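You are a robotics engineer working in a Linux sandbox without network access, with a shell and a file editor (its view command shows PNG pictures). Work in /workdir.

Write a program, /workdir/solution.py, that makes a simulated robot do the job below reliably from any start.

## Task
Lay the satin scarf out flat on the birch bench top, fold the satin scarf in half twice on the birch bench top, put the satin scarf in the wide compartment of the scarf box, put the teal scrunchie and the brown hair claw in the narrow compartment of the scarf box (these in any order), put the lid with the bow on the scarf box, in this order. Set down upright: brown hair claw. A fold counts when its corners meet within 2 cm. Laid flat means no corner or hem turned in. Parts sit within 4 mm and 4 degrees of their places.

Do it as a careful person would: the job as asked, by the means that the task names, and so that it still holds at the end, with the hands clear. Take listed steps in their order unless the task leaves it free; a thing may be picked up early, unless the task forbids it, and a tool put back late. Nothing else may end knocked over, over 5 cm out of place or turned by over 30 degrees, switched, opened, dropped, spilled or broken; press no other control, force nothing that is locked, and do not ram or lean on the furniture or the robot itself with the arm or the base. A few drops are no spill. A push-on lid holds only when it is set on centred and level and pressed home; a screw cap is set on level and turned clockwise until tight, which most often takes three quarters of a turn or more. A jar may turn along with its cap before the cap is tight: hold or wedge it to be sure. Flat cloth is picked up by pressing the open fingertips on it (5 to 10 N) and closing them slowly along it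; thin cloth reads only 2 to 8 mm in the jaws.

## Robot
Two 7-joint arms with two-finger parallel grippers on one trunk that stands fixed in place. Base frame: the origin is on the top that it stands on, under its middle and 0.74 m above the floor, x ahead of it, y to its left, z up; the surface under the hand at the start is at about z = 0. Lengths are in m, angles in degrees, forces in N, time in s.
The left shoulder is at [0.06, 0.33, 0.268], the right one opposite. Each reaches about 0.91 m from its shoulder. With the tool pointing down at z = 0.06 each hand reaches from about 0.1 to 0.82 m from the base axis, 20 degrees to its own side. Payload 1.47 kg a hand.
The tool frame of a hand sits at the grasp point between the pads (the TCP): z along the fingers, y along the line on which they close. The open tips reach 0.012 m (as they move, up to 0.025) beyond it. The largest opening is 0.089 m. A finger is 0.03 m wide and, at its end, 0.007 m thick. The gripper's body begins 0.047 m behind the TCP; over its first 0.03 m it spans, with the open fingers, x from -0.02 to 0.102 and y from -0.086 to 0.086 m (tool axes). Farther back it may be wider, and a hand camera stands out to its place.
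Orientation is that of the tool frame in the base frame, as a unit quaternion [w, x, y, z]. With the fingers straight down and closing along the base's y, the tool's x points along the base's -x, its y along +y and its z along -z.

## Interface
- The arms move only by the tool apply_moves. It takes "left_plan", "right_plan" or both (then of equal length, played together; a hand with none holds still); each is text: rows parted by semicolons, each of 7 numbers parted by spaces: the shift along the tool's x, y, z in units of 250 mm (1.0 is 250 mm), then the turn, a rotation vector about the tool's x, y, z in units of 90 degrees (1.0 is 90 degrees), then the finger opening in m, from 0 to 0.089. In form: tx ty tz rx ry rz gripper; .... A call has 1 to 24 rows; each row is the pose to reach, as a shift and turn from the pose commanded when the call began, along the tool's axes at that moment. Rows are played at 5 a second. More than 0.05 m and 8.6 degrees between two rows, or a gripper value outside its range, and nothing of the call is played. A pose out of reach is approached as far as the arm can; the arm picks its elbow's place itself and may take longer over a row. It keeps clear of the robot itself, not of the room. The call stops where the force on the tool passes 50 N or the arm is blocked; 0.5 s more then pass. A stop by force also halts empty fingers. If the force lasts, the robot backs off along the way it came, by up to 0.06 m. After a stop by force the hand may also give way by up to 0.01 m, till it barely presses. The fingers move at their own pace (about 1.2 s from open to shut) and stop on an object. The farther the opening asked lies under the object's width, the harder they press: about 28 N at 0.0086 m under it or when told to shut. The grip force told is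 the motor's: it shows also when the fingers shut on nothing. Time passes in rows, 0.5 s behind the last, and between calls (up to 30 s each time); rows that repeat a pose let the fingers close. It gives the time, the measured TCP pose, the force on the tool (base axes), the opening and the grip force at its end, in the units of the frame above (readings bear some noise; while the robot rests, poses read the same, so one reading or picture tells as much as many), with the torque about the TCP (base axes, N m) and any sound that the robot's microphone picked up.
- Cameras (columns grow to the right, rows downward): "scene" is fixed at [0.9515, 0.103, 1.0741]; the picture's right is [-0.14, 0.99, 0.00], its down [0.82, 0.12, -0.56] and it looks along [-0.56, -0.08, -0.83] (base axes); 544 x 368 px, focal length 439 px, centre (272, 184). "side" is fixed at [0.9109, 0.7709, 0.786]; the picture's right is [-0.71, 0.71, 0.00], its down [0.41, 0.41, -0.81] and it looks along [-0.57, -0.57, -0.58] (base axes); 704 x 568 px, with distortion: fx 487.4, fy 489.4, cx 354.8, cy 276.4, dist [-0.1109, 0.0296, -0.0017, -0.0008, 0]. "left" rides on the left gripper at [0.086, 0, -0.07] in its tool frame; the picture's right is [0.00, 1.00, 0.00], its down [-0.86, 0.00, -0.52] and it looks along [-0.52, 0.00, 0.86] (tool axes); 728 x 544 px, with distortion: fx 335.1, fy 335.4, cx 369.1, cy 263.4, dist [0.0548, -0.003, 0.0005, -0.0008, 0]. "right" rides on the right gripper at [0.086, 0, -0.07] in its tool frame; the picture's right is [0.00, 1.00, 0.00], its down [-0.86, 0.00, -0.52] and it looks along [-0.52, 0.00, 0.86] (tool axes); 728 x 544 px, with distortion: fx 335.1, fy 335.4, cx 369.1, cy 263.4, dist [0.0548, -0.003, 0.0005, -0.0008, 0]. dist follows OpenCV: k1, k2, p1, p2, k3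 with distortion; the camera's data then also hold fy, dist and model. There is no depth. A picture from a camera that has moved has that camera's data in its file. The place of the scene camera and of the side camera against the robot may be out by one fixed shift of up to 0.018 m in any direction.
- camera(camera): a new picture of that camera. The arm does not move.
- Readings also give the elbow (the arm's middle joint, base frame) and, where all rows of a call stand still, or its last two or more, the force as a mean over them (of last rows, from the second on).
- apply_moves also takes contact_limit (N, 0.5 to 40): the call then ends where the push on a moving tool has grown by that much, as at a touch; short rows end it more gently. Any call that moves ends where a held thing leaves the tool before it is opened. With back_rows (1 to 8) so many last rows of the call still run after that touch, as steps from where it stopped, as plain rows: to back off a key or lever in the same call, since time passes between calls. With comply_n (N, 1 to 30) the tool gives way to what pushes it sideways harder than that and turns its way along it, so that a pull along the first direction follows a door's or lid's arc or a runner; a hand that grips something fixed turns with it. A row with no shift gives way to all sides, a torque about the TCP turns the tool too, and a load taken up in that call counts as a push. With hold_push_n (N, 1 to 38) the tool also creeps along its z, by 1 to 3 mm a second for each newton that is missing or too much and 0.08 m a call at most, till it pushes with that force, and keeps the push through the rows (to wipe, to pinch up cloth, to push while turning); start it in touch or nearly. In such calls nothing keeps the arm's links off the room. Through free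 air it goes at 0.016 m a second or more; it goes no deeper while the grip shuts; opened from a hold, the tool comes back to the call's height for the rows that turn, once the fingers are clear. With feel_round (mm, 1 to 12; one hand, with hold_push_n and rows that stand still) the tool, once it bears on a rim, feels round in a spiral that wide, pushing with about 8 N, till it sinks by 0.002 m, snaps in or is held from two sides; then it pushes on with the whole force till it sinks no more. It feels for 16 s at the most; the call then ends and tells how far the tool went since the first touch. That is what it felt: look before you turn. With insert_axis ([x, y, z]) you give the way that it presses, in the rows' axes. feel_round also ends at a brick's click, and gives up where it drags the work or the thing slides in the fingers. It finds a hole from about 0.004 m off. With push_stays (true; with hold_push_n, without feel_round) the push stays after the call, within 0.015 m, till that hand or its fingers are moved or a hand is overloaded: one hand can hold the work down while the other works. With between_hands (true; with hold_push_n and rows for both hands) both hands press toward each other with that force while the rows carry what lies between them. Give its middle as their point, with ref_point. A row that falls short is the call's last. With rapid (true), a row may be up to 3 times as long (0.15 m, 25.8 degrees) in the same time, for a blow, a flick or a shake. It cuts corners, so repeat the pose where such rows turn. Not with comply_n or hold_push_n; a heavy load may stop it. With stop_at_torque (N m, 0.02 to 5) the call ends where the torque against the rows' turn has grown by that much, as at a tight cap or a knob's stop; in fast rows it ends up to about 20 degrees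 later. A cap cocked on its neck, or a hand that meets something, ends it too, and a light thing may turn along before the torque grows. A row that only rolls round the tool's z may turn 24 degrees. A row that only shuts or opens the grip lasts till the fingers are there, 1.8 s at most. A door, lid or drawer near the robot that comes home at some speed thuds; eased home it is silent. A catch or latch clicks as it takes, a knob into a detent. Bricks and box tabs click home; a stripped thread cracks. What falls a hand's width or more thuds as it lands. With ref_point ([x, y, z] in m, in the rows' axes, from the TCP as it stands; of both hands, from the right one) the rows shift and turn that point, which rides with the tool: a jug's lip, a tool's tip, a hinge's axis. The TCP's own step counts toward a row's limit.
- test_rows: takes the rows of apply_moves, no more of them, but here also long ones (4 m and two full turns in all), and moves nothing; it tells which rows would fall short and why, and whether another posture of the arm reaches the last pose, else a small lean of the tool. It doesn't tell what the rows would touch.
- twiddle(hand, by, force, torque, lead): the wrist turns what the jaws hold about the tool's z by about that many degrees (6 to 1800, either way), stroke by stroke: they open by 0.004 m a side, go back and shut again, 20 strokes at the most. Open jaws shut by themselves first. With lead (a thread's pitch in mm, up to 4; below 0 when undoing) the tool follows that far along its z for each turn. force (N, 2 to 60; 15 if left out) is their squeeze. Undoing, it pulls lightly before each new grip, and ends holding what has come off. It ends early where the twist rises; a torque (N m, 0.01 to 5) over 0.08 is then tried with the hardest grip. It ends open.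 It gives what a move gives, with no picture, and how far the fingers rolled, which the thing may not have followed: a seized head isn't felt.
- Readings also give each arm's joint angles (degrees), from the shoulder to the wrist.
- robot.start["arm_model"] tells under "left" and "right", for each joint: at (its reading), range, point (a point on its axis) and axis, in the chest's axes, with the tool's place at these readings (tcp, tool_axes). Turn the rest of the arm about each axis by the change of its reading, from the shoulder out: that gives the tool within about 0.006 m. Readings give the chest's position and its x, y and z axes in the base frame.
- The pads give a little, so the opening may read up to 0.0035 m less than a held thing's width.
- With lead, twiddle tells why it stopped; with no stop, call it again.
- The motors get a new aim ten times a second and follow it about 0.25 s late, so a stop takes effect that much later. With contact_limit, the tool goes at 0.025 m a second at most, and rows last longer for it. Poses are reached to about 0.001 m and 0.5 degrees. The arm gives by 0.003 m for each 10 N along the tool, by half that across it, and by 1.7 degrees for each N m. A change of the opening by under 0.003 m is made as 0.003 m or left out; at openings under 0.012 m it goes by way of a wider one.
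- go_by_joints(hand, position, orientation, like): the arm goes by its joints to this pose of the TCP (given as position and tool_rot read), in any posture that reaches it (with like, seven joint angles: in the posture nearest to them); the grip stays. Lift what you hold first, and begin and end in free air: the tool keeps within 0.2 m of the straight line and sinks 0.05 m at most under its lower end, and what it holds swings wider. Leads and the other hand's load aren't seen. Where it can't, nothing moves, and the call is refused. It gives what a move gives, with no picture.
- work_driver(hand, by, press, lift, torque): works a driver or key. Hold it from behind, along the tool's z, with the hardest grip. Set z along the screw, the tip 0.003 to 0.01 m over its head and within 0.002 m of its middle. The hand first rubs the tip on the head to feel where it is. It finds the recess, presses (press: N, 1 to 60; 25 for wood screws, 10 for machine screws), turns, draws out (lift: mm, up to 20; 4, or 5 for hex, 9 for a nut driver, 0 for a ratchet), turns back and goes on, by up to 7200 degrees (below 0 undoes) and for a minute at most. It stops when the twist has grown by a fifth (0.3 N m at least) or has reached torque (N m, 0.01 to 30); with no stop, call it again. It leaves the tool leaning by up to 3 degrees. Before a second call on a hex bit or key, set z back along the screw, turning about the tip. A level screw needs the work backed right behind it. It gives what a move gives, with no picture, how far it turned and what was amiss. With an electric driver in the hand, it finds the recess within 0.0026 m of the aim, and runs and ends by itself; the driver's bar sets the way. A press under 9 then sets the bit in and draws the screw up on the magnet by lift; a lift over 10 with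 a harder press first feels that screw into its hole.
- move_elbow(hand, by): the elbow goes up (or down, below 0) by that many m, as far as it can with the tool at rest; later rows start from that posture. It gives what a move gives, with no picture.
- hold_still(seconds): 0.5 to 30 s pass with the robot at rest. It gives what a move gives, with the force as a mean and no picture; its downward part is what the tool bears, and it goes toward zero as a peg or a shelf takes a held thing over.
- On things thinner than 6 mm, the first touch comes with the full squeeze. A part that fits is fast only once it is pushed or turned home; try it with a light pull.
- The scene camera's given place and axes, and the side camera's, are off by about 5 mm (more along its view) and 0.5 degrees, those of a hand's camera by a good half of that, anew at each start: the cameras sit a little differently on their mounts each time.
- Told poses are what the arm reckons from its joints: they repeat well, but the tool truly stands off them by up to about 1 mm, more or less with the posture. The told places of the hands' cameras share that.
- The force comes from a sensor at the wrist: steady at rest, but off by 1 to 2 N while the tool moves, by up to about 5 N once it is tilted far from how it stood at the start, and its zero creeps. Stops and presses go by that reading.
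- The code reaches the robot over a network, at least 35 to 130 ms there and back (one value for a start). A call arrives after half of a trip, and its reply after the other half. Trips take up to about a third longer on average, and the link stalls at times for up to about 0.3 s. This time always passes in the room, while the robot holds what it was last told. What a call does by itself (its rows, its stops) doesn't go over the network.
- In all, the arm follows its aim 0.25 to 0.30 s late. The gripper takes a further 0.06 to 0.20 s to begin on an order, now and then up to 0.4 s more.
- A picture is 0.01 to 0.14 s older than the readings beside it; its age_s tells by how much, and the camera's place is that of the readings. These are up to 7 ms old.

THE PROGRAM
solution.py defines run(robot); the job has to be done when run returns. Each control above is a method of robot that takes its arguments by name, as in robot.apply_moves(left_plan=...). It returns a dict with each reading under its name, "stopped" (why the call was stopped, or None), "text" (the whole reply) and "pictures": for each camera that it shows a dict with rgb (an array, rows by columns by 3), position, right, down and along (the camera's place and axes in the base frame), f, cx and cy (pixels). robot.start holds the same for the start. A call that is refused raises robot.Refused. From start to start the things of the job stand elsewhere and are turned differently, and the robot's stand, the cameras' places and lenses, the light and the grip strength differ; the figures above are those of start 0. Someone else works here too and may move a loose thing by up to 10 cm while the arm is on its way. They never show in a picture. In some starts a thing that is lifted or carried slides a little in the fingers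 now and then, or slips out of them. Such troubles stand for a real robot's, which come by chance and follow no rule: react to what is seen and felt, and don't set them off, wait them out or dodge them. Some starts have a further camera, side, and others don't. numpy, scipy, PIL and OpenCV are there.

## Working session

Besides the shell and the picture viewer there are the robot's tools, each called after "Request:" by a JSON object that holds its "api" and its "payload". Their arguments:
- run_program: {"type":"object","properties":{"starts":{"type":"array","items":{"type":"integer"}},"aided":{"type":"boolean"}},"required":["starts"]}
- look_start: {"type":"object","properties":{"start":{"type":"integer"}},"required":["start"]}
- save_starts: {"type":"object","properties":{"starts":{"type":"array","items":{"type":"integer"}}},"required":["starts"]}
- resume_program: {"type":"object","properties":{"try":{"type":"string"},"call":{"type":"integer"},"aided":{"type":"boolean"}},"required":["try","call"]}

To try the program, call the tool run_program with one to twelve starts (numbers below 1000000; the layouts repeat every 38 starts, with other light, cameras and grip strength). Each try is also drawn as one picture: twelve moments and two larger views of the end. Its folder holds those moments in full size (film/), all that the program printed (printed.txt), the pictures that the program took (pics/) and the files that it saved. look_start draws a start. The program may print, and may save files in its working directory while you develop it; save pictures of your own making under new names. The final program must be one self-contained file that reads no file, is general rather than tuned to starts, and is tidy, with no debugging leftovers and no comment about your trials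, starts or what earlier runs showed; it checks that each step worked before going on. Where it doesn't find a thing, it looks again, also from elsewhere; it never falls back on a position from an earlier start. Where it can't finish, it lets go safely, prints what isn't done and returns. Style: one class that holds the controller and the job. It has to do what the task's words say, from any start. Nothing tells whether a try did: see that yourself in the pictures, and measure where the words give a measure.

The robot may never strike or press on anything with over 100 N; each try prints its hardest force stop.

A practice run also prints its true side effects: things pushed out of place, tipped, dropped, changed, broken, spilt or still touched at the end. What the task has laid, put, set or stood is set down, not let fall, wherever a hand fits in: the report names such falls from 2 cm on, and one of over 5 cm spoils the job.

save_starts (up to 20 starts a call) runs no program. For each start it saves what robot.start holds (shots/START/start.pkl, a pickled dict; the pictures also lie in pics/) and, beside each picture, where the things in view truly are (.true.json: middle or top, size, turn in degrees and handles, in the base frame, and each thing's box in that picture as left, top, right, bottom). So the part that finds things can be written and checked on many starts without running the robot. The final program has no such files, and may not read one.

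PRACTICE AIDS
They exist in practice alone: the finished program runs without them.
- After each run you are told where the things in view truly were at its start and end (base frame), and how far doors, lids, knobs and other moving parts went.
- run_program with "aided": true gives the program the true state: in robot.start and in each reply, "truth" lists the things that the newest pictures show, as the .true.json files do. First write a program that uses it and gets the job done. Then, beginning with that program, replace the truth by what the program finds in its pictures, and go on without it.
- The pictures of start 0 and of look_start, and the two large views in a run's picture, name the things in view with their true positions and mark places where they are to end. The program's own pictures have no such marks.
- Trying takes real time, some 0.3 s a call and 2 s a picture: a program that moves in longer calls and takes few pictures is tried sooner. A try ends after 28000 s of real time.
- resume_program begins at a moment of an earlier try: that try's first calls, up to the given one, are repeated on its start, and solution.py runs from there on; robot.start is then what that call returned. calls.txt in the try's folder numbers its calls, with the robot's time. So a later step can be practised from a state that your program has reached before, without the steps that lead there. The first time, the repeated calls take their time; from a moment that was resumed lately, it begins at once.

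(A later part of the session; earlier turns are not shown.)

Request:
{"api": "run_program", "payload": {"starts": [40,59,52,81,98,89,122,137,134,179,169,164], "aided": true}}

```text
start 40: the program ran to its end; ended at 385 s after 219 calls; force stops 0; side effects: none; picture: runs/020_start40/film.png
truly, at the start (base frame, m): satin scarf middle [0.379, 0.009, 0.018], its own corners [[0.397, -0.055, 0.0], [0.466, 0.051, 0.001], [0.363, 0.118, 0.002], [0.217, -0.007, 0.0]], 27% lying open; birch bench top top [0.238, -0.03, 0.0], turned 90.0 degrees; wide compartment of the scarf box top [0.518, 0.398, 0.004], turned -1.0 degrees; teal scrunchie middle [0.25, 0.232, 0.014], its own corners [[0.272, 0.214, 0.015], [0.264, 0.257, 0.013], [0.224, 0.241, 0.013], [0.249, 0.202, 0.014]], 72% lying open; narrow compartment of the scarf box top [0.514, 0.254, 0.004], turned -1.0 degrees; brown hair claw middle [0.215, 0.308, 0.019], turned 123.0 degrees; scarf box middle [0.517, 0.361, 0.021], turned -1.0 degrees; scarf box lid middle [0.466, -0.324, 0.021], turned -11.0 degrees; small dish middle [0.232, 0.27, 0.005], turned 115.0 degrees
truly, at the end (base frame, m): satin scarf middle [0.449, -0.062, 0.001], its own corners [[0.263, -0.226, 0.0], [0.364, 0.061, 0.0], [0.621, 0.095, 0.0], [0.609, -0.247, 0.001]], 95% lying open; birch bench top top [0.238, -0.03, 0.0], turned 90.0 degrees; wide compartment of the scarf box top [0.518, 0.398, 0.004], turned -1.0 degrees; teal scrunchie middle [0.25, 0.232, 0.014], its own corners [[0.272, 0.214, 0.015], [0.264, 0.257, 0.013], [0.224, 0.241, 0.013], [0.249, 0.202, 0.014]], 72% lying open; narrow compartment of the scarf box top [0.514, 0.254, 0.004], turned -1.0 degrees; brown hair claw middle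 [0.215, 0.308, 0.019], turned 123.0 degrees; scarf box middle [0.517, 0.361, 0.021], turned -1.0 degrees; scarf box lid middle [0.46, -0.46, 0.021], turned 0.0 degrees; red scrunchie middle [0.24, -0.464, 0.014], its own corners [[0.263, -0.48, 0.014], [0.26, -0.444, 0.013], [0.216, -0.447, 0.013], [0.217, -0.48, 0.014]], 71% lying open; pink hair claw middle [0.24, -0.546, 0.019], turned 90.0 degrees; order tray middle [0.195, -0.505, 0.006], turned 90.0 degrees; ribbon reel middle [0.15, -0.464, 0.015], turned 90.0 degrees; hair pin tin middle [0.15, -0.546, 0.014], turned 90.0 degrees; small dish middle [0.232, 0.27, 0.005], turned 115.0 degrees
Not done (the arms cannot get to where they are needed): lay out, fold and box the scarf; put the hair claw in the box; put the scrunchie in the box; put the lid on

start 59: the program ran to its end; ended at 659 s after 433 calls; force stops 0; side effects: none; picture: runs/020_start59/film.png
truly, at the start (base frame, m): satin scarf middle [0.448, 0.045, 0.018], its own corners [[0.423, -0.044, 0.0], [0.549, 0.004, 0.0], [0.408, 0.153, 0.0], [0.317, 0.027, 0.003]], 31% lying open; birch bench top top [0.288, 0.164, 0.0], turned 45.0 degrees; wide compartment of the scarf box top [0.646, 0.245, 0.004], turned 49.0 degrees; teal scrunchie middle [0.459, 0.38, 0.014], its own corners [[0.438, 0.361, 0.015], [0.482, 0.361, 0.013], [0.473, 0.404, 0.013], [0.43, 0.385, 0.014]], 71% lying open; narrow compartment of the scarf box top [0.754, 0.15, 0.004], turned 49.0 degrees; brown hair claw middle [0.54, 0.402, 0.019], turned 23.0 degrees; scarf box middle [0.674, 0.22, 0.021], turned 49.0 degrees; scarf box lid middle [0.231, -0.158, 0.021], turned 137.0 degrees; small dish middle [0.499, 0.391, 0.005], turned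 15.0 degrees; right window handle middle [0.182, 0.717, 0.607], turned to 0.0 degrees (shut 0.0, open 90.0)
truly, at the end (base frame, m): satin scarf middle [0.278, -0.003, 0.004], its own corners [[0.161, -0.008, 0.005], [0.168, -0.011, 0.004], [0.156, -0.013, 0.0], [0.159, -0.011, 0.001]], 25% lying open; birch bench top top [0.288, 0.164, 0.0], turned 45.0 degrees; wide compartment of the scarf box top [0.646, 0.245, 0.004], turned 49.0 degrees; teal scrunchie middle [0.459, 0.38, 0.014], its own corners [[0.438, 0.361, 0.015], [0.482, 0.361, 0.013], [0.473, 0.404, 0.013], [0.43, 0.385, 0.014]], 71% lying open; narrow compartment of the scarf box top [0.754, 0.15, 0.004], turned 49.0 degrees; brown hair claw middle [0.541, 0.4, 0.019], turned 26.0 degrees; scarf box middle [0.674, 0.22, 0.021], turned 49.0 degrees; scarf box lid middle [0.421, 0.6, 0.021], turned 90.0 degrees; small dish middle [0.499, 0.391, 0.005], turned 15.0 degrees
truly, parts that move: right window handle turns from 0 (shut) to 90 (open) degrees: 0 at the start, 0 to 0 on the way, 0 at the end
Not done (the arms cannot get to where they are needed): put the hair claw in the box; put the scrunchie in the box; put the lid on

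start 52: the program ran to its end; ended at 671 s after 378 calls; force stops 0; side effects: none; picture: runs/020_start52/film.png
truly, at the start (base frame, m): satin scarf middle [0.429, 0.034, 0.021], its own corners [[0.418, -0.049, 0.0], [0.537, 0.026, 0.006], [0.466, 0.156, 0.004], [0.303, -0.003, 0.0]], 31% lying open; birch bench top top [0.288, 0.164, 0.0], turned 45.0 degrees; wide compartment of the scarf box top [0.563, 0.155, 0.004], turned 144.0 degrees; teal scrunchie middle [0.45, 0.367, 0.014], its own corners [[0.451, 0.395, 0.015], [0.422, 0.362, 0.013], [0.459, 0.341, 0.013], [0.474, 0.385, 0.014]], 71% lying open; narrow compartment of the scarf box top [0.648, 0.271, 0.004], turned 144.0 degrees; brown hair claw middle [0.413, 0.292, 0.019], turned -108.0 degrees; scarf box middle [0.585, 0.185, 0.021], turned 144.0 degrees; scarf box lid middle [0.264, -0.194, 0.021], turned 118.0 degrees; right window handle middle [0.182, 0.717, 0.607], turned to 0.0 degrees (shut 0.0, open 90.0); small dish middle [0.432, 0.33, 0.005], turned -116.0 degrees
truly, at the end (base frame, m): satin scarf middle [0.314, 0.014, 0.004], its own corners [[0.412, -0.184, 0.0], [0.087, -0.072, 0.004], [0.383, 0.032, 0.0], [0.415, 0.036, 0.0]], 68% lying open; birch bench top top [0.288, 0.164, 0.0], turned 45.0 degrees; wide compartment of the scarf box top [0.563, 0.155, 0.004], turned 144.0 degrees; teal scrunchie middle [0.45, 0.367, 0.014], its own corners [[0.451, 0.395, 0.015], [0.422, 0.362, 0.013], [0.459, 0.341, 0.013], [0.474, 0.385, 0.014]], 71% lying open; narrow compartment of the scarf box top [0.648, 0.271, 0.004], turned 144.0 degrees; brown hair claw middle [0.413, 0.292, 0.019], turned -108.0 degrees; scarf box middle [0.585, 0.185, 0.021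], turned 144.0 degrees; scarf box lid middle [0.44, 0.581, 0.021], turned 90.0 degrees
truly, parts that move: right window handle turns from 0 (shut) to 90 (open) degrees: 0 at the start, 0 to 0 on the way, 0 at the end
Done: the folded scarf, the scrunchie and the hair claw are in the box, and the lid is on.

start 81: the program ran to its end; ended at 688 s after 386 calls; force stops 0; side effects: none; picture: runs/020_start81/film.png
truly, at the start (base frame, m): satin scarf middle [0.423, -0.016, 0.02], its own corners [[0.467, -0.059, 0.0], [0.47, 0.086, 0.0], [0.339, 0.103, 0.0], [0.275, -0.128, 0.004]], 30% lying open; birch bench top top [0.238, -0.03, 0.0], turned 90.0 degrees; wide compartment of the scarf box top [0.514, 0.188, 0.004], turned -88.0 degrees; teal scrunchie middle [0.206, 0.177, 0.014], its own corners [[0.212, 0.149, 0.015], [0.234, 0.187, 0.013], [0.193, 0.202, 0.013], [0.187, 0.156, 0.014]], 74% lying open; narrow compartment of the scarf box top [0.371, 0.183, 0.004], turned -88.0 degrees; brown hair claw middle [0.229, 0.258, 0.019], turned 82.0 degrees; scarf box middle [0.477, 0.187, 0.021], turned -88.0 degrees; scarf box lid middle [0.472, -0.369, 0.021], turned 87.0 degrees; small dish middle [0.218, 0.218, 0.005], turned 74.0 degrees
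truly, at the end (base frame, m): satin scarf middle [0.459, 0.106, 0.035], its own corners [[0.401, 0.025, 0.047], [0.456, 0.107, 0.004], [0.414, 0.079, 0.0], [0.622, 0.047, 0.002]], 24% lying open; birch bench top top [0.238, -0.03, 0.0], turned 90.0 degrees; wide compartment of the scarf box top [0.512, 0.192, 0.004], turned -87.0 degrees; teal scrunchie middle [0.367, 0.232, 0.013], its own corners [[0.346, 0.214, 0.015], [0.39, 0.214, 0.013], [0.381, 0.256, 0.013], [0.338, 0.238, 0.014]], 70% lying open; narrow compartment of the scarf box top [0.369, 0.185, 0.004], turned -87.0 degrees; brown hair claw middle [0.371, 0.139, 0.019], turned 3.0 degrees; scarf box middle [0.475, 0.191, 0.021], turned -87.0 degrees; scarf box lid middle [0.439, -0.015, 0.043], turned 89.0 degrees; red scrunchie middle [0.24, -0.464, 0.014], its own corners [[0.263, -0.48, 0.014], [0.26, -0.444, 0.013], [0.216, -0.446, 0.013], [0.217, -0.48, 0.014]], 71% lying open; pink hair claw middle [0.24, -0.546, 0.019], turned 90.0 degrees; order tray middle [0.195, -0.505, 0.006], turned 90.0 degrees; ribbon reel middle [0.15, -0.464, 0.015], turned 90.0 degrees; hair pin tin middle [0.15, -0.546, 0.014], turned 90.0 degrees; small dish middle [0.218, 0.218, 0.005], turned 74.0 degrees
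truly, parts that move: left window handle turns from 0 (shut) to 90 (open) degrees: 0 at the start, 0 to 0 on the way, 0 at the end
Done: the folded scarf, the scrunchie and the hair claw are in the box, and the lid is on.

start 98: the program ran to its end; ended at 697 s after 431 calls; force stops 0; side effects: none; picture: runs/020_start98/film.png
truly, at the start (base frame, m): satin scarf middle [0.35, 0.056, 0.017], its own corners [[0.378, -0.005, 0.0], [0.47, 0.055, 0.001], [0.285, 0.159, 0.0], [0.161, 0.038, 0.0]], 38% lying open; birch bench top top [0.288, 0.164, 0.0], turned 45.0 degrees; wide compartment of the scarf box top [0.631, 0.269, 0.004], turned 38.0 degrees; teal scrunchie middle [0.522, 0.429, 0.014], its own corners [[0.532, 0.455, 0.015], [0.493, 0.435, 0.013], [0.52, 0.401, 0.013], [0.55, 0.437, 0.014]], 71% lying open; narrow compartment of the scarf box top [0.719, 0.156, 0.004], turned 38.0 degrees; brown hair claw middle [0.459, 0.373, 0.019], turned -130.0 degrees; scarf box middle [0.654, 0.24, 0.021], turned 38.0 degrees; scarf box lid middle [0.251, -0.229, 0.021], turned -144.0 degrees; right window handle middle [0.182, 0.717, 0.607], turned to 0.0 degrees (shut 0.0, open 90.0); small dish middle [0.491, 0.401, 0.005], turned -138.0 degrees
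truly, at the end (base frame, m): satin scarf middle [0.587, 0.228, 0.021], its own corners [[0.589, 0.17, 0.038], [0.442, 0.197, 0.009], [0.51, 0.118, 0.001], [0.595, 0.185, 0.02]], 25% lying open; birch bench top top [0.288, 0.164, 0.0], turned 45.0 degrees; wide compartment of the scarf box top [0.626, 0.271, 0.004], turned 38.0 degrees; teal scrunchie middle [0.679, 0.132, 0.013], its own corners [[0.684, 0.159, 0.015], [0.65, 0.133, 0.013], [0.682, 0.104, 0.013], [0.705, 0.144, 0.014]], 71% lying open; narrow compartment of the scarf box top [0.715, 0.158, 0.004], turned 38.0 degrees; brown hair claw middle [0.752, 0.186, 0.019], turned -52.0 degrees; scarf box middle [0.649, 0.242, 0.021], turned 38.0 degrees; scarf box lid middle [0.649, 0.24, 0.053], turned -142.0 degrees; small dish middle [0.491, 0.401, 0.005], turned -138.0 degrees
truly, parts that move: right window handle turns from 0 (shut) to 90 (open) degrees: 0 at the start, 0 to 0 on the way, 0 at the end
Done: the folded scarf, the scrunchie and the hair claw are in the box, and the lid is on.

start 89: the program ran to its end; ended at 744 s after 420 calls; force stops 0; side effects: scarf is still touched; picture: runs/020_start89/film.png
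truly, at the start (base frame, m): satin scarf middle [0.353, 0.024, 0.02], its own corners [[0.378, -0.062, 0.002], [0.437, 0.066, 0.001], [0.263, 0.099, 0.0], [0.222, -0.054, 0.004]], 31% lying open; birch bench top top [0.238, -0.03, 0.0], turned 90.0 degrees; wide compartment of the scarf box top [0.53, 0.27, 0.004], turned -179.0 degrees; teal scrunchie middle [0.248, 0.234, 0.014], its own corners [[0.219, 0.232, 0.015], [0.254, 0.205, 0.013], [0.274, 0.244, 0.013], [0.229, 0.256, 0.014]], 71% lying open; narrow compartment of the scarf box top [0.527, 0.413, 0.004], turned -179.0 degrees; brown hair claw middle [0.325, 0.2, 0.019], turned -15.0 degrees; scarf box middle [0.529, 0.307, 0.021], turned -179.0 degrees; scarf box lid middle [0.482, -0.307, 0.021], turned 27.0 degrees; small dish middle [0.286, 0.217, 0.005], turned -23.0 degrees
truly, at the end (base frame, m): satin scarf middle [0.389, 0.021, 0.003], its own corners [[0.225, 0.083, 0.012], [0.243, 0.15, 0.005], [0.583, 0.076, 0.0], [0.562, 0.004, 0.011]], 51% lying open; birch bench top top [0.238, -0.03, 0.0], turned 90.0 degrees; wide compartment of the scarf box top [0.53, 0.27, 0.004], turned -179.0 degrees; teal scrunchie middle [0.248, 0.234, 0.014], its own corners [[0.219, 0.232, 0.015], [0.254, 0.205, 0.013], [0.274, 0.244, 0.013], [0.229, 0.256, 0.014]], 71% lying open; narrow compartment of the scarf box top [0.527, 0.413, 0.004], turned -179.0 degrees; brown hair claw middle [0.325, 0.2, 0.019], turned -15.0 degrees; scarf box middle [0.529, 0.307, 0.021], turned -179.0 degrees; scarf box lid middle [0.479, -0.461, 0.021], turned 0.0 degrees; small dish middle [0.286, 0.217, 0.005], turned -23.0 degrees
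Done: the folded scarf, the scrunchie and the hair claw are in the box, and the lid is on.

start 122: the program ran to its end; ended at 276 s after 150 calls; force stops 0; side effects: none; picture: runs/020_start122/film.png
truly, at the start (base frame, m): satin scarf middle [0.361, -0.009, 0.022], its own corners [[0.384, -0.059, 0.0], [0.404, 0.077, 0.026], [0.331, 0.115, 0.005], [0.223, -0.087, 0.0]], 27% lying open; birch bench top top [0.238, -0.03, 0.0], turned 90.0 degrees; wide compartment of the scarf box top [0.504, 0.163, 0.004], turned -124.0 degrees; teal scrunchie middle [0.221, 0.267, 0.014], its own corners [[0.231, 0.24, 0.015], [0.247, 0.281, 0.013], [0.204, 0.289, 0.013], [0.205, 0.242, 0.014]], 71% lying open; narrow compartment of the scarf box top [0.385, 0.243, 0.004], turned -124.0 degrees; brown hair claw middle [0.231, 0.35, 0.019], turned 91.0 degrees; scarf box middle [0.473, 0.184, 0.021], turned -124.0 degrees; scarf box lid middle [0.461, -0.295, 0.021], turned -4.0 degrees
truly, at the end (base frame, m): satin scarf middle [0.387, -0.15, 0.001], its own corners [[0.142, -0.204, 0.0], [0.443, -0.388, 0.0], [0.623, -0.099, 0.0], [0.33, 0.092, 0.0]], 98% lying open; birch bench top top [0.238, -0.03, 0.0], turned 90.0 degrees; wide compartment of the scarf box top [0.504, 0.163, 0.004], turned -124.0 degrees; teal scrunchie middle [0.221, 0.267, 0.014], its own corners [[0.231, 0.24, 0.015], [0.247, 0.281, 0.013], [0.204, 0.289, 0.013], [0.205, 0.242, 0.014]], 71% lying open; narrow compartment of the scarf box top [0.385, 0.243, 0.004], turned -124.0 degrees; brown hair claw middle [0.231, 0.35, 0.019], turned 91.0 degrees; scarf box middle [0.473, 0.184, 0.021], turned -124.0 degrees; scarf box lid middle [0.461, 0.543, 0.021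], turned -90.0 degrees; red scrunchie middle [0.24, -0.464, 0.014], its own corners [[0.263, -0.48, 0.014], [0.26, -0.444, 0.013], [0.216, -0.446, 0.013], [0.217, -0.48, 0.014]], 71% lying open; pink hair claw middle [0.24, -0.546, 0.019], turned 90.0 degrees; order tray middle [0.195, -0.505, 0.006], turned 90.0 degrees; ribbon reel middle [0.15, -0.464, 0.015], turned 90.0 degrees; hair pin tin middle [0.15, -0.546, 0.014], turned 90.0 degrees; small dish middle [0.226, 0.308, 0.005], turned 83.0 degrees
truly, parts that move: left window handle turns from 0 (shut) to 90 (open) degrees: 0 at the start, 0 to 0 on the way, 0 at the end
Not done (the arms cannot get to where they are needed): lay out, fold and box the scarf; put the hair claw in the box; put the scrunchie in the box; put the lid on

start 137: the program ran to its end; ended at 615 s after 392 calls; force stops 0; side effects: none; picture: runs/020_start137/film.png
truly, at the start (base frame, m): satin scarf middle [0.289, 0.154, 0.019], its own corners [[0.265, 0.068, 0.0], [0.365, 0.175, 0.005], [0.248, 0.258, 0.0], [0.164, 0.132, 0.0]], 31% lying open; birch bench top top [0.217, 0.235, 0.0], turned 45.0 degrees; wide compartment of the scarf box top [0.588, 0.303, 0.004], turned 43.0 degrees; teal scrunchie middle [0.372, 0.346, 0.014], its own corners [[0.393, 0.328, 0.015], [0.387, 0.371, 0.013], [0.346, 0.357, 0.013], [0.37, 0.317, 0.014]], 70% lying open; narrow compartment of the scarf box top [0.686, 0.198, 0.004], turned 43.0 degrees; brown hair claw middle [0.34, 0.424, 0.019], turned 120.0 degrees; scarf box middle [0.613, 0.276, 0.021], turned 43.0 degrees; scarf box lid middle [0.161, -0.148, 0.021], turned 49.0 degrees; small dish middle [0.356, 0.385, 0.005], turned 112.0 degrees
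truly, at the end (base frame, m): satin scarf middle [0.439, 0.01, 0.004], its own corners [[0.562, 0.019, 0.001], [0.552, -0.004, 0.0], [0.549, -0.011, 0.001], [0.555, -0.001, 0.002]], 27% lying open; birch bench top top [0.217, 0.235, 0.0], turned 45.0 degrees; wide compartment of the scarf box top [0.583, 0.304, 0.004], turned 43.0 degrees; teal scrunchie middle [0.648, 0.167, 0.013], its own corners [[0.652, 0.139, 0.015], [0.675, 0.177, 0.013], [0.634, 0.192, 0.013], [0.628, 0.146, 0.014]], 70% lying open; narrow compartment of the scarf box top [0.681, 0.199, 0.004], turned 43.0 degrees; brown hair claw middle [0.714, 0.231, 0.019], turned 133.0 degrees; scarf box middle [0.608, 0.277, 0.021], turned 43.0 degrees; scarf box lid middle [0.609, 0.278, 0.049], turned -137.0 degrees; small dish middle [0.363, 0.394, 0.005], turned 118.0 degrees
truly, parts that move: teal postal box right lid wing turns from 90 (shut) to 0 (open) degrees: 0 at the start, 0 to 0 on the way, 0 at the end; teal postal box right back ear turns from 90 (shut) to 0 (open) degrees: 0 at the start, 0 to 0 on the way, 0 at the end; teal postal box right front ear turns from 90 (shut) to 0 (open) degrees: -0 at the start, -0 to -0 on the way, -0 at the end; teal postal box right side turns from 90 (shut) to 0 (open) degrees: 0 at the start, 0 to 0 on the way, 0 at the end; right window handle turns from 0 (shut) to 90 (open) degrees: 0 at the start, 0 to 0 on the way, 0 at the end
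Done: the folded scarf, the scrunchie and the hair claw are in the box, and the lid is on.

start 134: the program ran to its end; ended at 618 s after 393 calls; force stops 0; side effects: none; picture: runs/020_start134/film.png
truly, at the start (base frame, m): satin scarf middle [0.364, -0.056, 0.02], its own corners [[0.389, -0.111, 0.0], [0.461, -0.008, 0.001], [0.324, 0.036, 0.003], [0.246, -0.152, 0.0]], 24% lying open; birch bench top top [0.238, -0.03, 0.0], turned 90.0 degrees; wide compartment of the scarf box top [0.473, 0.259, 0.004], turned -2.0 degrees; teal scrunchie middle [0.191, 0.228, 0.014], its own corners [[0.164, 0.223, 0.015], [0.201, 0.2, 0.013], [0.216, 0.241, 0.013], [0.17, 0.248, 0.014]], 71% lying open; narrow compartment of the scarf box top [0.467, 0.116, 0.004], turned -2.0 degrees; brown hair claw middle [0.272, 0.204, 0.019], turned -8.0 degrees; scarf box middle [0.472, 0.222, 0.021], turned -2.0 degrees; scarf box lid middle [0.474, -0.411, 0.021], turned -82.0 degrees; small dish middle [0.232, 0.216, 0.005], turned -16.0 degrees
truly, at the end (base frame, m): satin scarf middle [0.504, 0.262, 0.018], its own corners [[0.504, 0.182, 0.016], [0.641, 0.262, 0.006], [0.543, 0.351, 0.012], [0.574, 0.351, 0.004]], 26% lying open; birch bench top top [0.238, -0.03, 0.0], turned 90.0 degrees; wide compartment of the scarf box top [0.472, 0.262, 0.004], turned -2.0 degrees; teal scrunchie middle [0.418, 0.121, 0.013], its own corners [[0.423, 0.093, 0.015], [0.445, 0.131, 0.013], [0.405, 0.146, 0.013], [0.399, 0.1, 0.014]], 70% lying open; narrow compartment of the scarf box top [0.467, 0.119, 0.004], turned -2.0 degrees; brown hair claw middle [0.511, 0.118, 0.019], turned -92.0 degrees; scarf box middle [0.47, 0.225, 0.021], turned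 -2.0 degrees; scarf box lid middle [0.472, 0.226, 0.05], turned -2.0 degrees; red scrunchie middle [0.24, -0.464, 0.014], its own corners [[0.263, -0.48, 0.014], [0.26, -0.444, 0.013], [0.216, -0.446, 0.013], [0.217, -0.48, 0.014]], 71% lying open; pink hair claw middle [0.24, -0.546, 0.019], turned 90.0 degrees; order tray middle [0.195, -0.505, 0.006], turned 90.0 degrees; ribbon reel middle [0.15, -0.464, 0.015], turned 90.0 degrees; hair pin tin middle [0.15, -0.546, 0.014], turned 90.0 degrees; small dish middle [0.232, 0.216, 0.005], turned -16.0 degrees
Done: the folded scarf, the scrunchie and the hair claw are in the box, and the lid is on.

start 179: the program ran to its end; ended at 132 s after 87 calls; force stops 0; side effects: none; picture: runs/020_start179/film.png
truly, at the start (base frame, m): satin scarf middle [0.367, -0.107, 0.017], its own corners [[0.437, -0.137, 0.0], [0.477, -0.033, 0.0], [0.238, -0.069, 0.0], [0.257, -0.214, 0.0]], 40% lying open; birch bench top top [0.238, -0.03, 0.0], turned 90.0 degrees; wide compartment of the scarf box top [0.435, 0.28, 0.004], turned 98.0 degrees; teal scrunchie middle [0.198, 0.23, 0.014], its own corners [[0.201, 0.202, 0.015], [0.226, 0.238, 0.013], [0.186, 0.255, 0.013], [0.177, 0.21, 0.014]], 72% lying open; narrow compartment of the scarf box top [0.577, 0.299, 0.004], turned 98.0 degrees; brown hair claw middle [0.226, 0.309, 0.019], turned 78.0 degrees; scarf box middle [0.472, 0.285, 0.021], turned 98.0 degrees; scarf box lid middle [0.476, -0.423, 0.021], turned -16.0 degrees; small dish middle [0.212, 0.27, 0.005], turned 70.0 degrees
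truly, at the end (base frame, m): satin scarf middle [0.395, -0.075, 0.007], its own corners [[0.429, 0.016, 0.0], [0.257, 0.064, 0.0], [0.309, -0.169, 0.0], [0.545, -0.242, 0.0]], 61% lying open; birch bench top top [0.238, -0.03, 0.0], turned 90.0 degrees; wide compartment of the scarf box top [0.435, 0.28, 0.004], turned 98.0 degrees; teal scrunchie middle [0.198, 0.23, 0.014], its own corners [[0.201, 0.202, 0.015], [0.226, 0.238, 0.013], [0.186, 0.255, 0.013], [0.177, 0.21, 0.014]], 72% lying open; narrow compartment of the scarf box top [0.577, 0.299, 0.004], turned 98.0 degrees; brown hair claw middle [0.226, 0.309, 0.019], turned 78.0 degrees; scarf box middle [0.472, 0.285, 0.021], turned 98.0 degrees; scarf box lid middle [0.481, -0.481, 0.021], turned 0.0 degrees; red scrunchie middle [0.24, -0.464, 0.014], its own corners [[0.263, -0.48, 0.014], [0.26, -0.444, 0.013], [0.216, -0.447, 0.013], [0.217, -0.48, 0.014]], 71% lying open; pink hair claw middle [0.24, -0.546, 0.019], turned 90.0 degrees; order tray middle [0.195, -0.505, 0.006], turned 90.0 degrees; ribbon reel middle [0.15, -0.464, 0.015], turned 90.0 degrees; hair pin tin middle [0.15, -0.546, 0.014], turned 90.0 degrees; small dish middle [0.212, 0.27, 0.005], turned 70.0 degrees
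Not done (the arms cannot get to where they are needed): lay out, fold and box the scarf; put the hair claw in the box; put the scrunchie in the box; put the lid on

start 169: the program ran to its end; ended at 229 s after 172 calls; force stops 0; side effects: none; picture: runs/020_start169/film.png
truly, at the start (base frame, m): satin scarf middle [0.429, 0.012, 0.019], its own corners [[0.416, -0.089, 0.0], [0.51, 0.018, 0.0], [0.379, 0.121, 0.0], [0.283, 0.003, 0.002]], 33% lying open; birch bench top top [0.288, 0.164, 0.0], turned 45.0 degrees; wide compartment of the scarf box top [0.669, 0.168, 0.004], turned -47.0 degrees; teal scrunchie middle [0.459, 0.338, 0.014], its own corners [[0.454, 0.366, 0.015], [0.431, 0.329, 0.013], [0.472, 0.313, 0.013], [0.479, 0.359, 0.014]], 72% lying open; narrow compartment of the scarf box top [0.563, 0.072, 0.004], turned -47.0 degrees; brown hair claw middle [0.433, 0.258, 0.019], turned -99.0 degrees; scarf box middle [0.642, 0.143, 0.021], turned -47.0 degrees; scarf box lid middle [0.262, -0.202, 0.021], turned 52.0 degrees; right window handle middle [0.182, 0.717, 0.607], turned to 0.0 degrees (shut 0.0, open 90.0); small dish middle [0.446, 0.298, 0.005], turned -107.0 degrees
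truly, at the end (base frame, m): satin scarf middle [0.382, -0.139, 0.001], its own corners [[0.321, -0.323, 0.0], [0.563, -0.073, 0.0], [0.565, -0.07, 0.001], [0.32, -0.321, 0.001]], 50% lying open; birch bench top top [0.288, 0.164, 0.0], turned 45.0 degrees; wide compartment of the scarf box top [0.669, 0.168, 0.004], turned -47.0 degrees; teal scrunchie middle [0.459, 0.338, 0.014], its own corners [[0.454, 0.366, 0.015], [0.431, 0.329, 0.013], [0.472, 0.313, 0.013], [0.479, 0.359, 0.014]], 72% lying open; narrow compartment of the scarf box top [0.563, 0.072, 0.004], turned -47.0 degrees; brown hair claw middle [0.433, 0.258, 0.019], turned -99.0 degrees; scarf box middle [0.642, 0.143, 0.021], turned -47.0 degrees; scarf box lid middle [0.421, 0.56, 0.021], turned 90.0 degrees; small dish middle [0.446, 0.298, 0.005], turned -107.0 degrees
truly, parts that move: right window handle turns from 0 (shut) to 90 (open) degrees: 0 at the start, 0 to 0 on the way, 0 at the end
Not done (the arms cannot get to where they are needed): lay out, fold and box the scarf; put the hair claw in the box; put the scrunchie in the box; put the lid on

start 164: the program ran to its end; ended at 527 s after 359 calls; force stops 0; side effects: none; picture: runs/020_start164/film.png
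truly, at the start (base frame, m): satin scarf middle [0.449, 0.099, 0.022], its own corners [[0.434, 0.038, 0.0], [0.546, 0.081, 0.0], [0.511, 0.182, 0.0], [0.274, 0.141, 0.0]], 26% lying open; birch bench top top [0.288, 0.164, 0.0], turned 45.0 degrees; wide compartment of the scarf box top [0.632, 0.236, 0.004], turned 59.0 degrees; teal scrunchie middle [0.419, 0.3, 0.014], its own corners [[0.414, 0.273, 0.015], [0.448, 0.3, 0.013], [0.415, 0.328, 0.013], [0.393, 0.288, 0.014]], 71% lying open; narrow compartment of the scarf box top [0.755, 0.162, 0.004], turned 59.0 degrees; brown hair claw middle [0.47, 0.368, 0.019], turned 61.0 degrees; scarf box middle [0.664, 0.217, 0.021], turned 59.0 degrees; scarf box lid middle [0.26, -0.194, 0.021], turned -129.0 degrees; small dish middle [0.444, 0.334, 0.005], turned 53.0 degrees
truly, at the end (base frame, m): satin scarf middle [0.433, -0.077, 0.002], its own corners [[0.369, -0.26, 0.0], [0.367, -0.257, 0.001], [0.612, -0.01, 0.008], [0.617, -0.016, 0.005]], 50% lying open; birch bench top top [0.288, 0.164, 0.0], turned 45.0 degrees; wide compartment of the scarf box top [0.632, 0.236, 0.004], turned 59.0 degrees; teal scrunchie middle [0.419, 0.3, 0.014], its own corners [[0.414, 0.273, 0.015], [0.448, 0.3, 0.013], [0.415, 0.328, 0.013], [0.393, 0.288, 0.014]], 71% lying open; narrow compartment of the scarf box top [0.755, 0.162, 0.004], turned 59.0 degrees; brown hair claw middle [0.47, 0.368, 0.019], turned 61.0 degrees; scarf box middle [0.664, 0.217, 0.021], turned 59.0 degrees; scarf box lid middle [0.44, 0.58, 0.021], turned -90.0 degrees; small dish middle [0.444, 0.334, 0.005], turned 53.0 degrees
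Not done (the arms cannot get to where they are needed): put the hair claw in the box; put the scrunchie in the box; put the lid on
```

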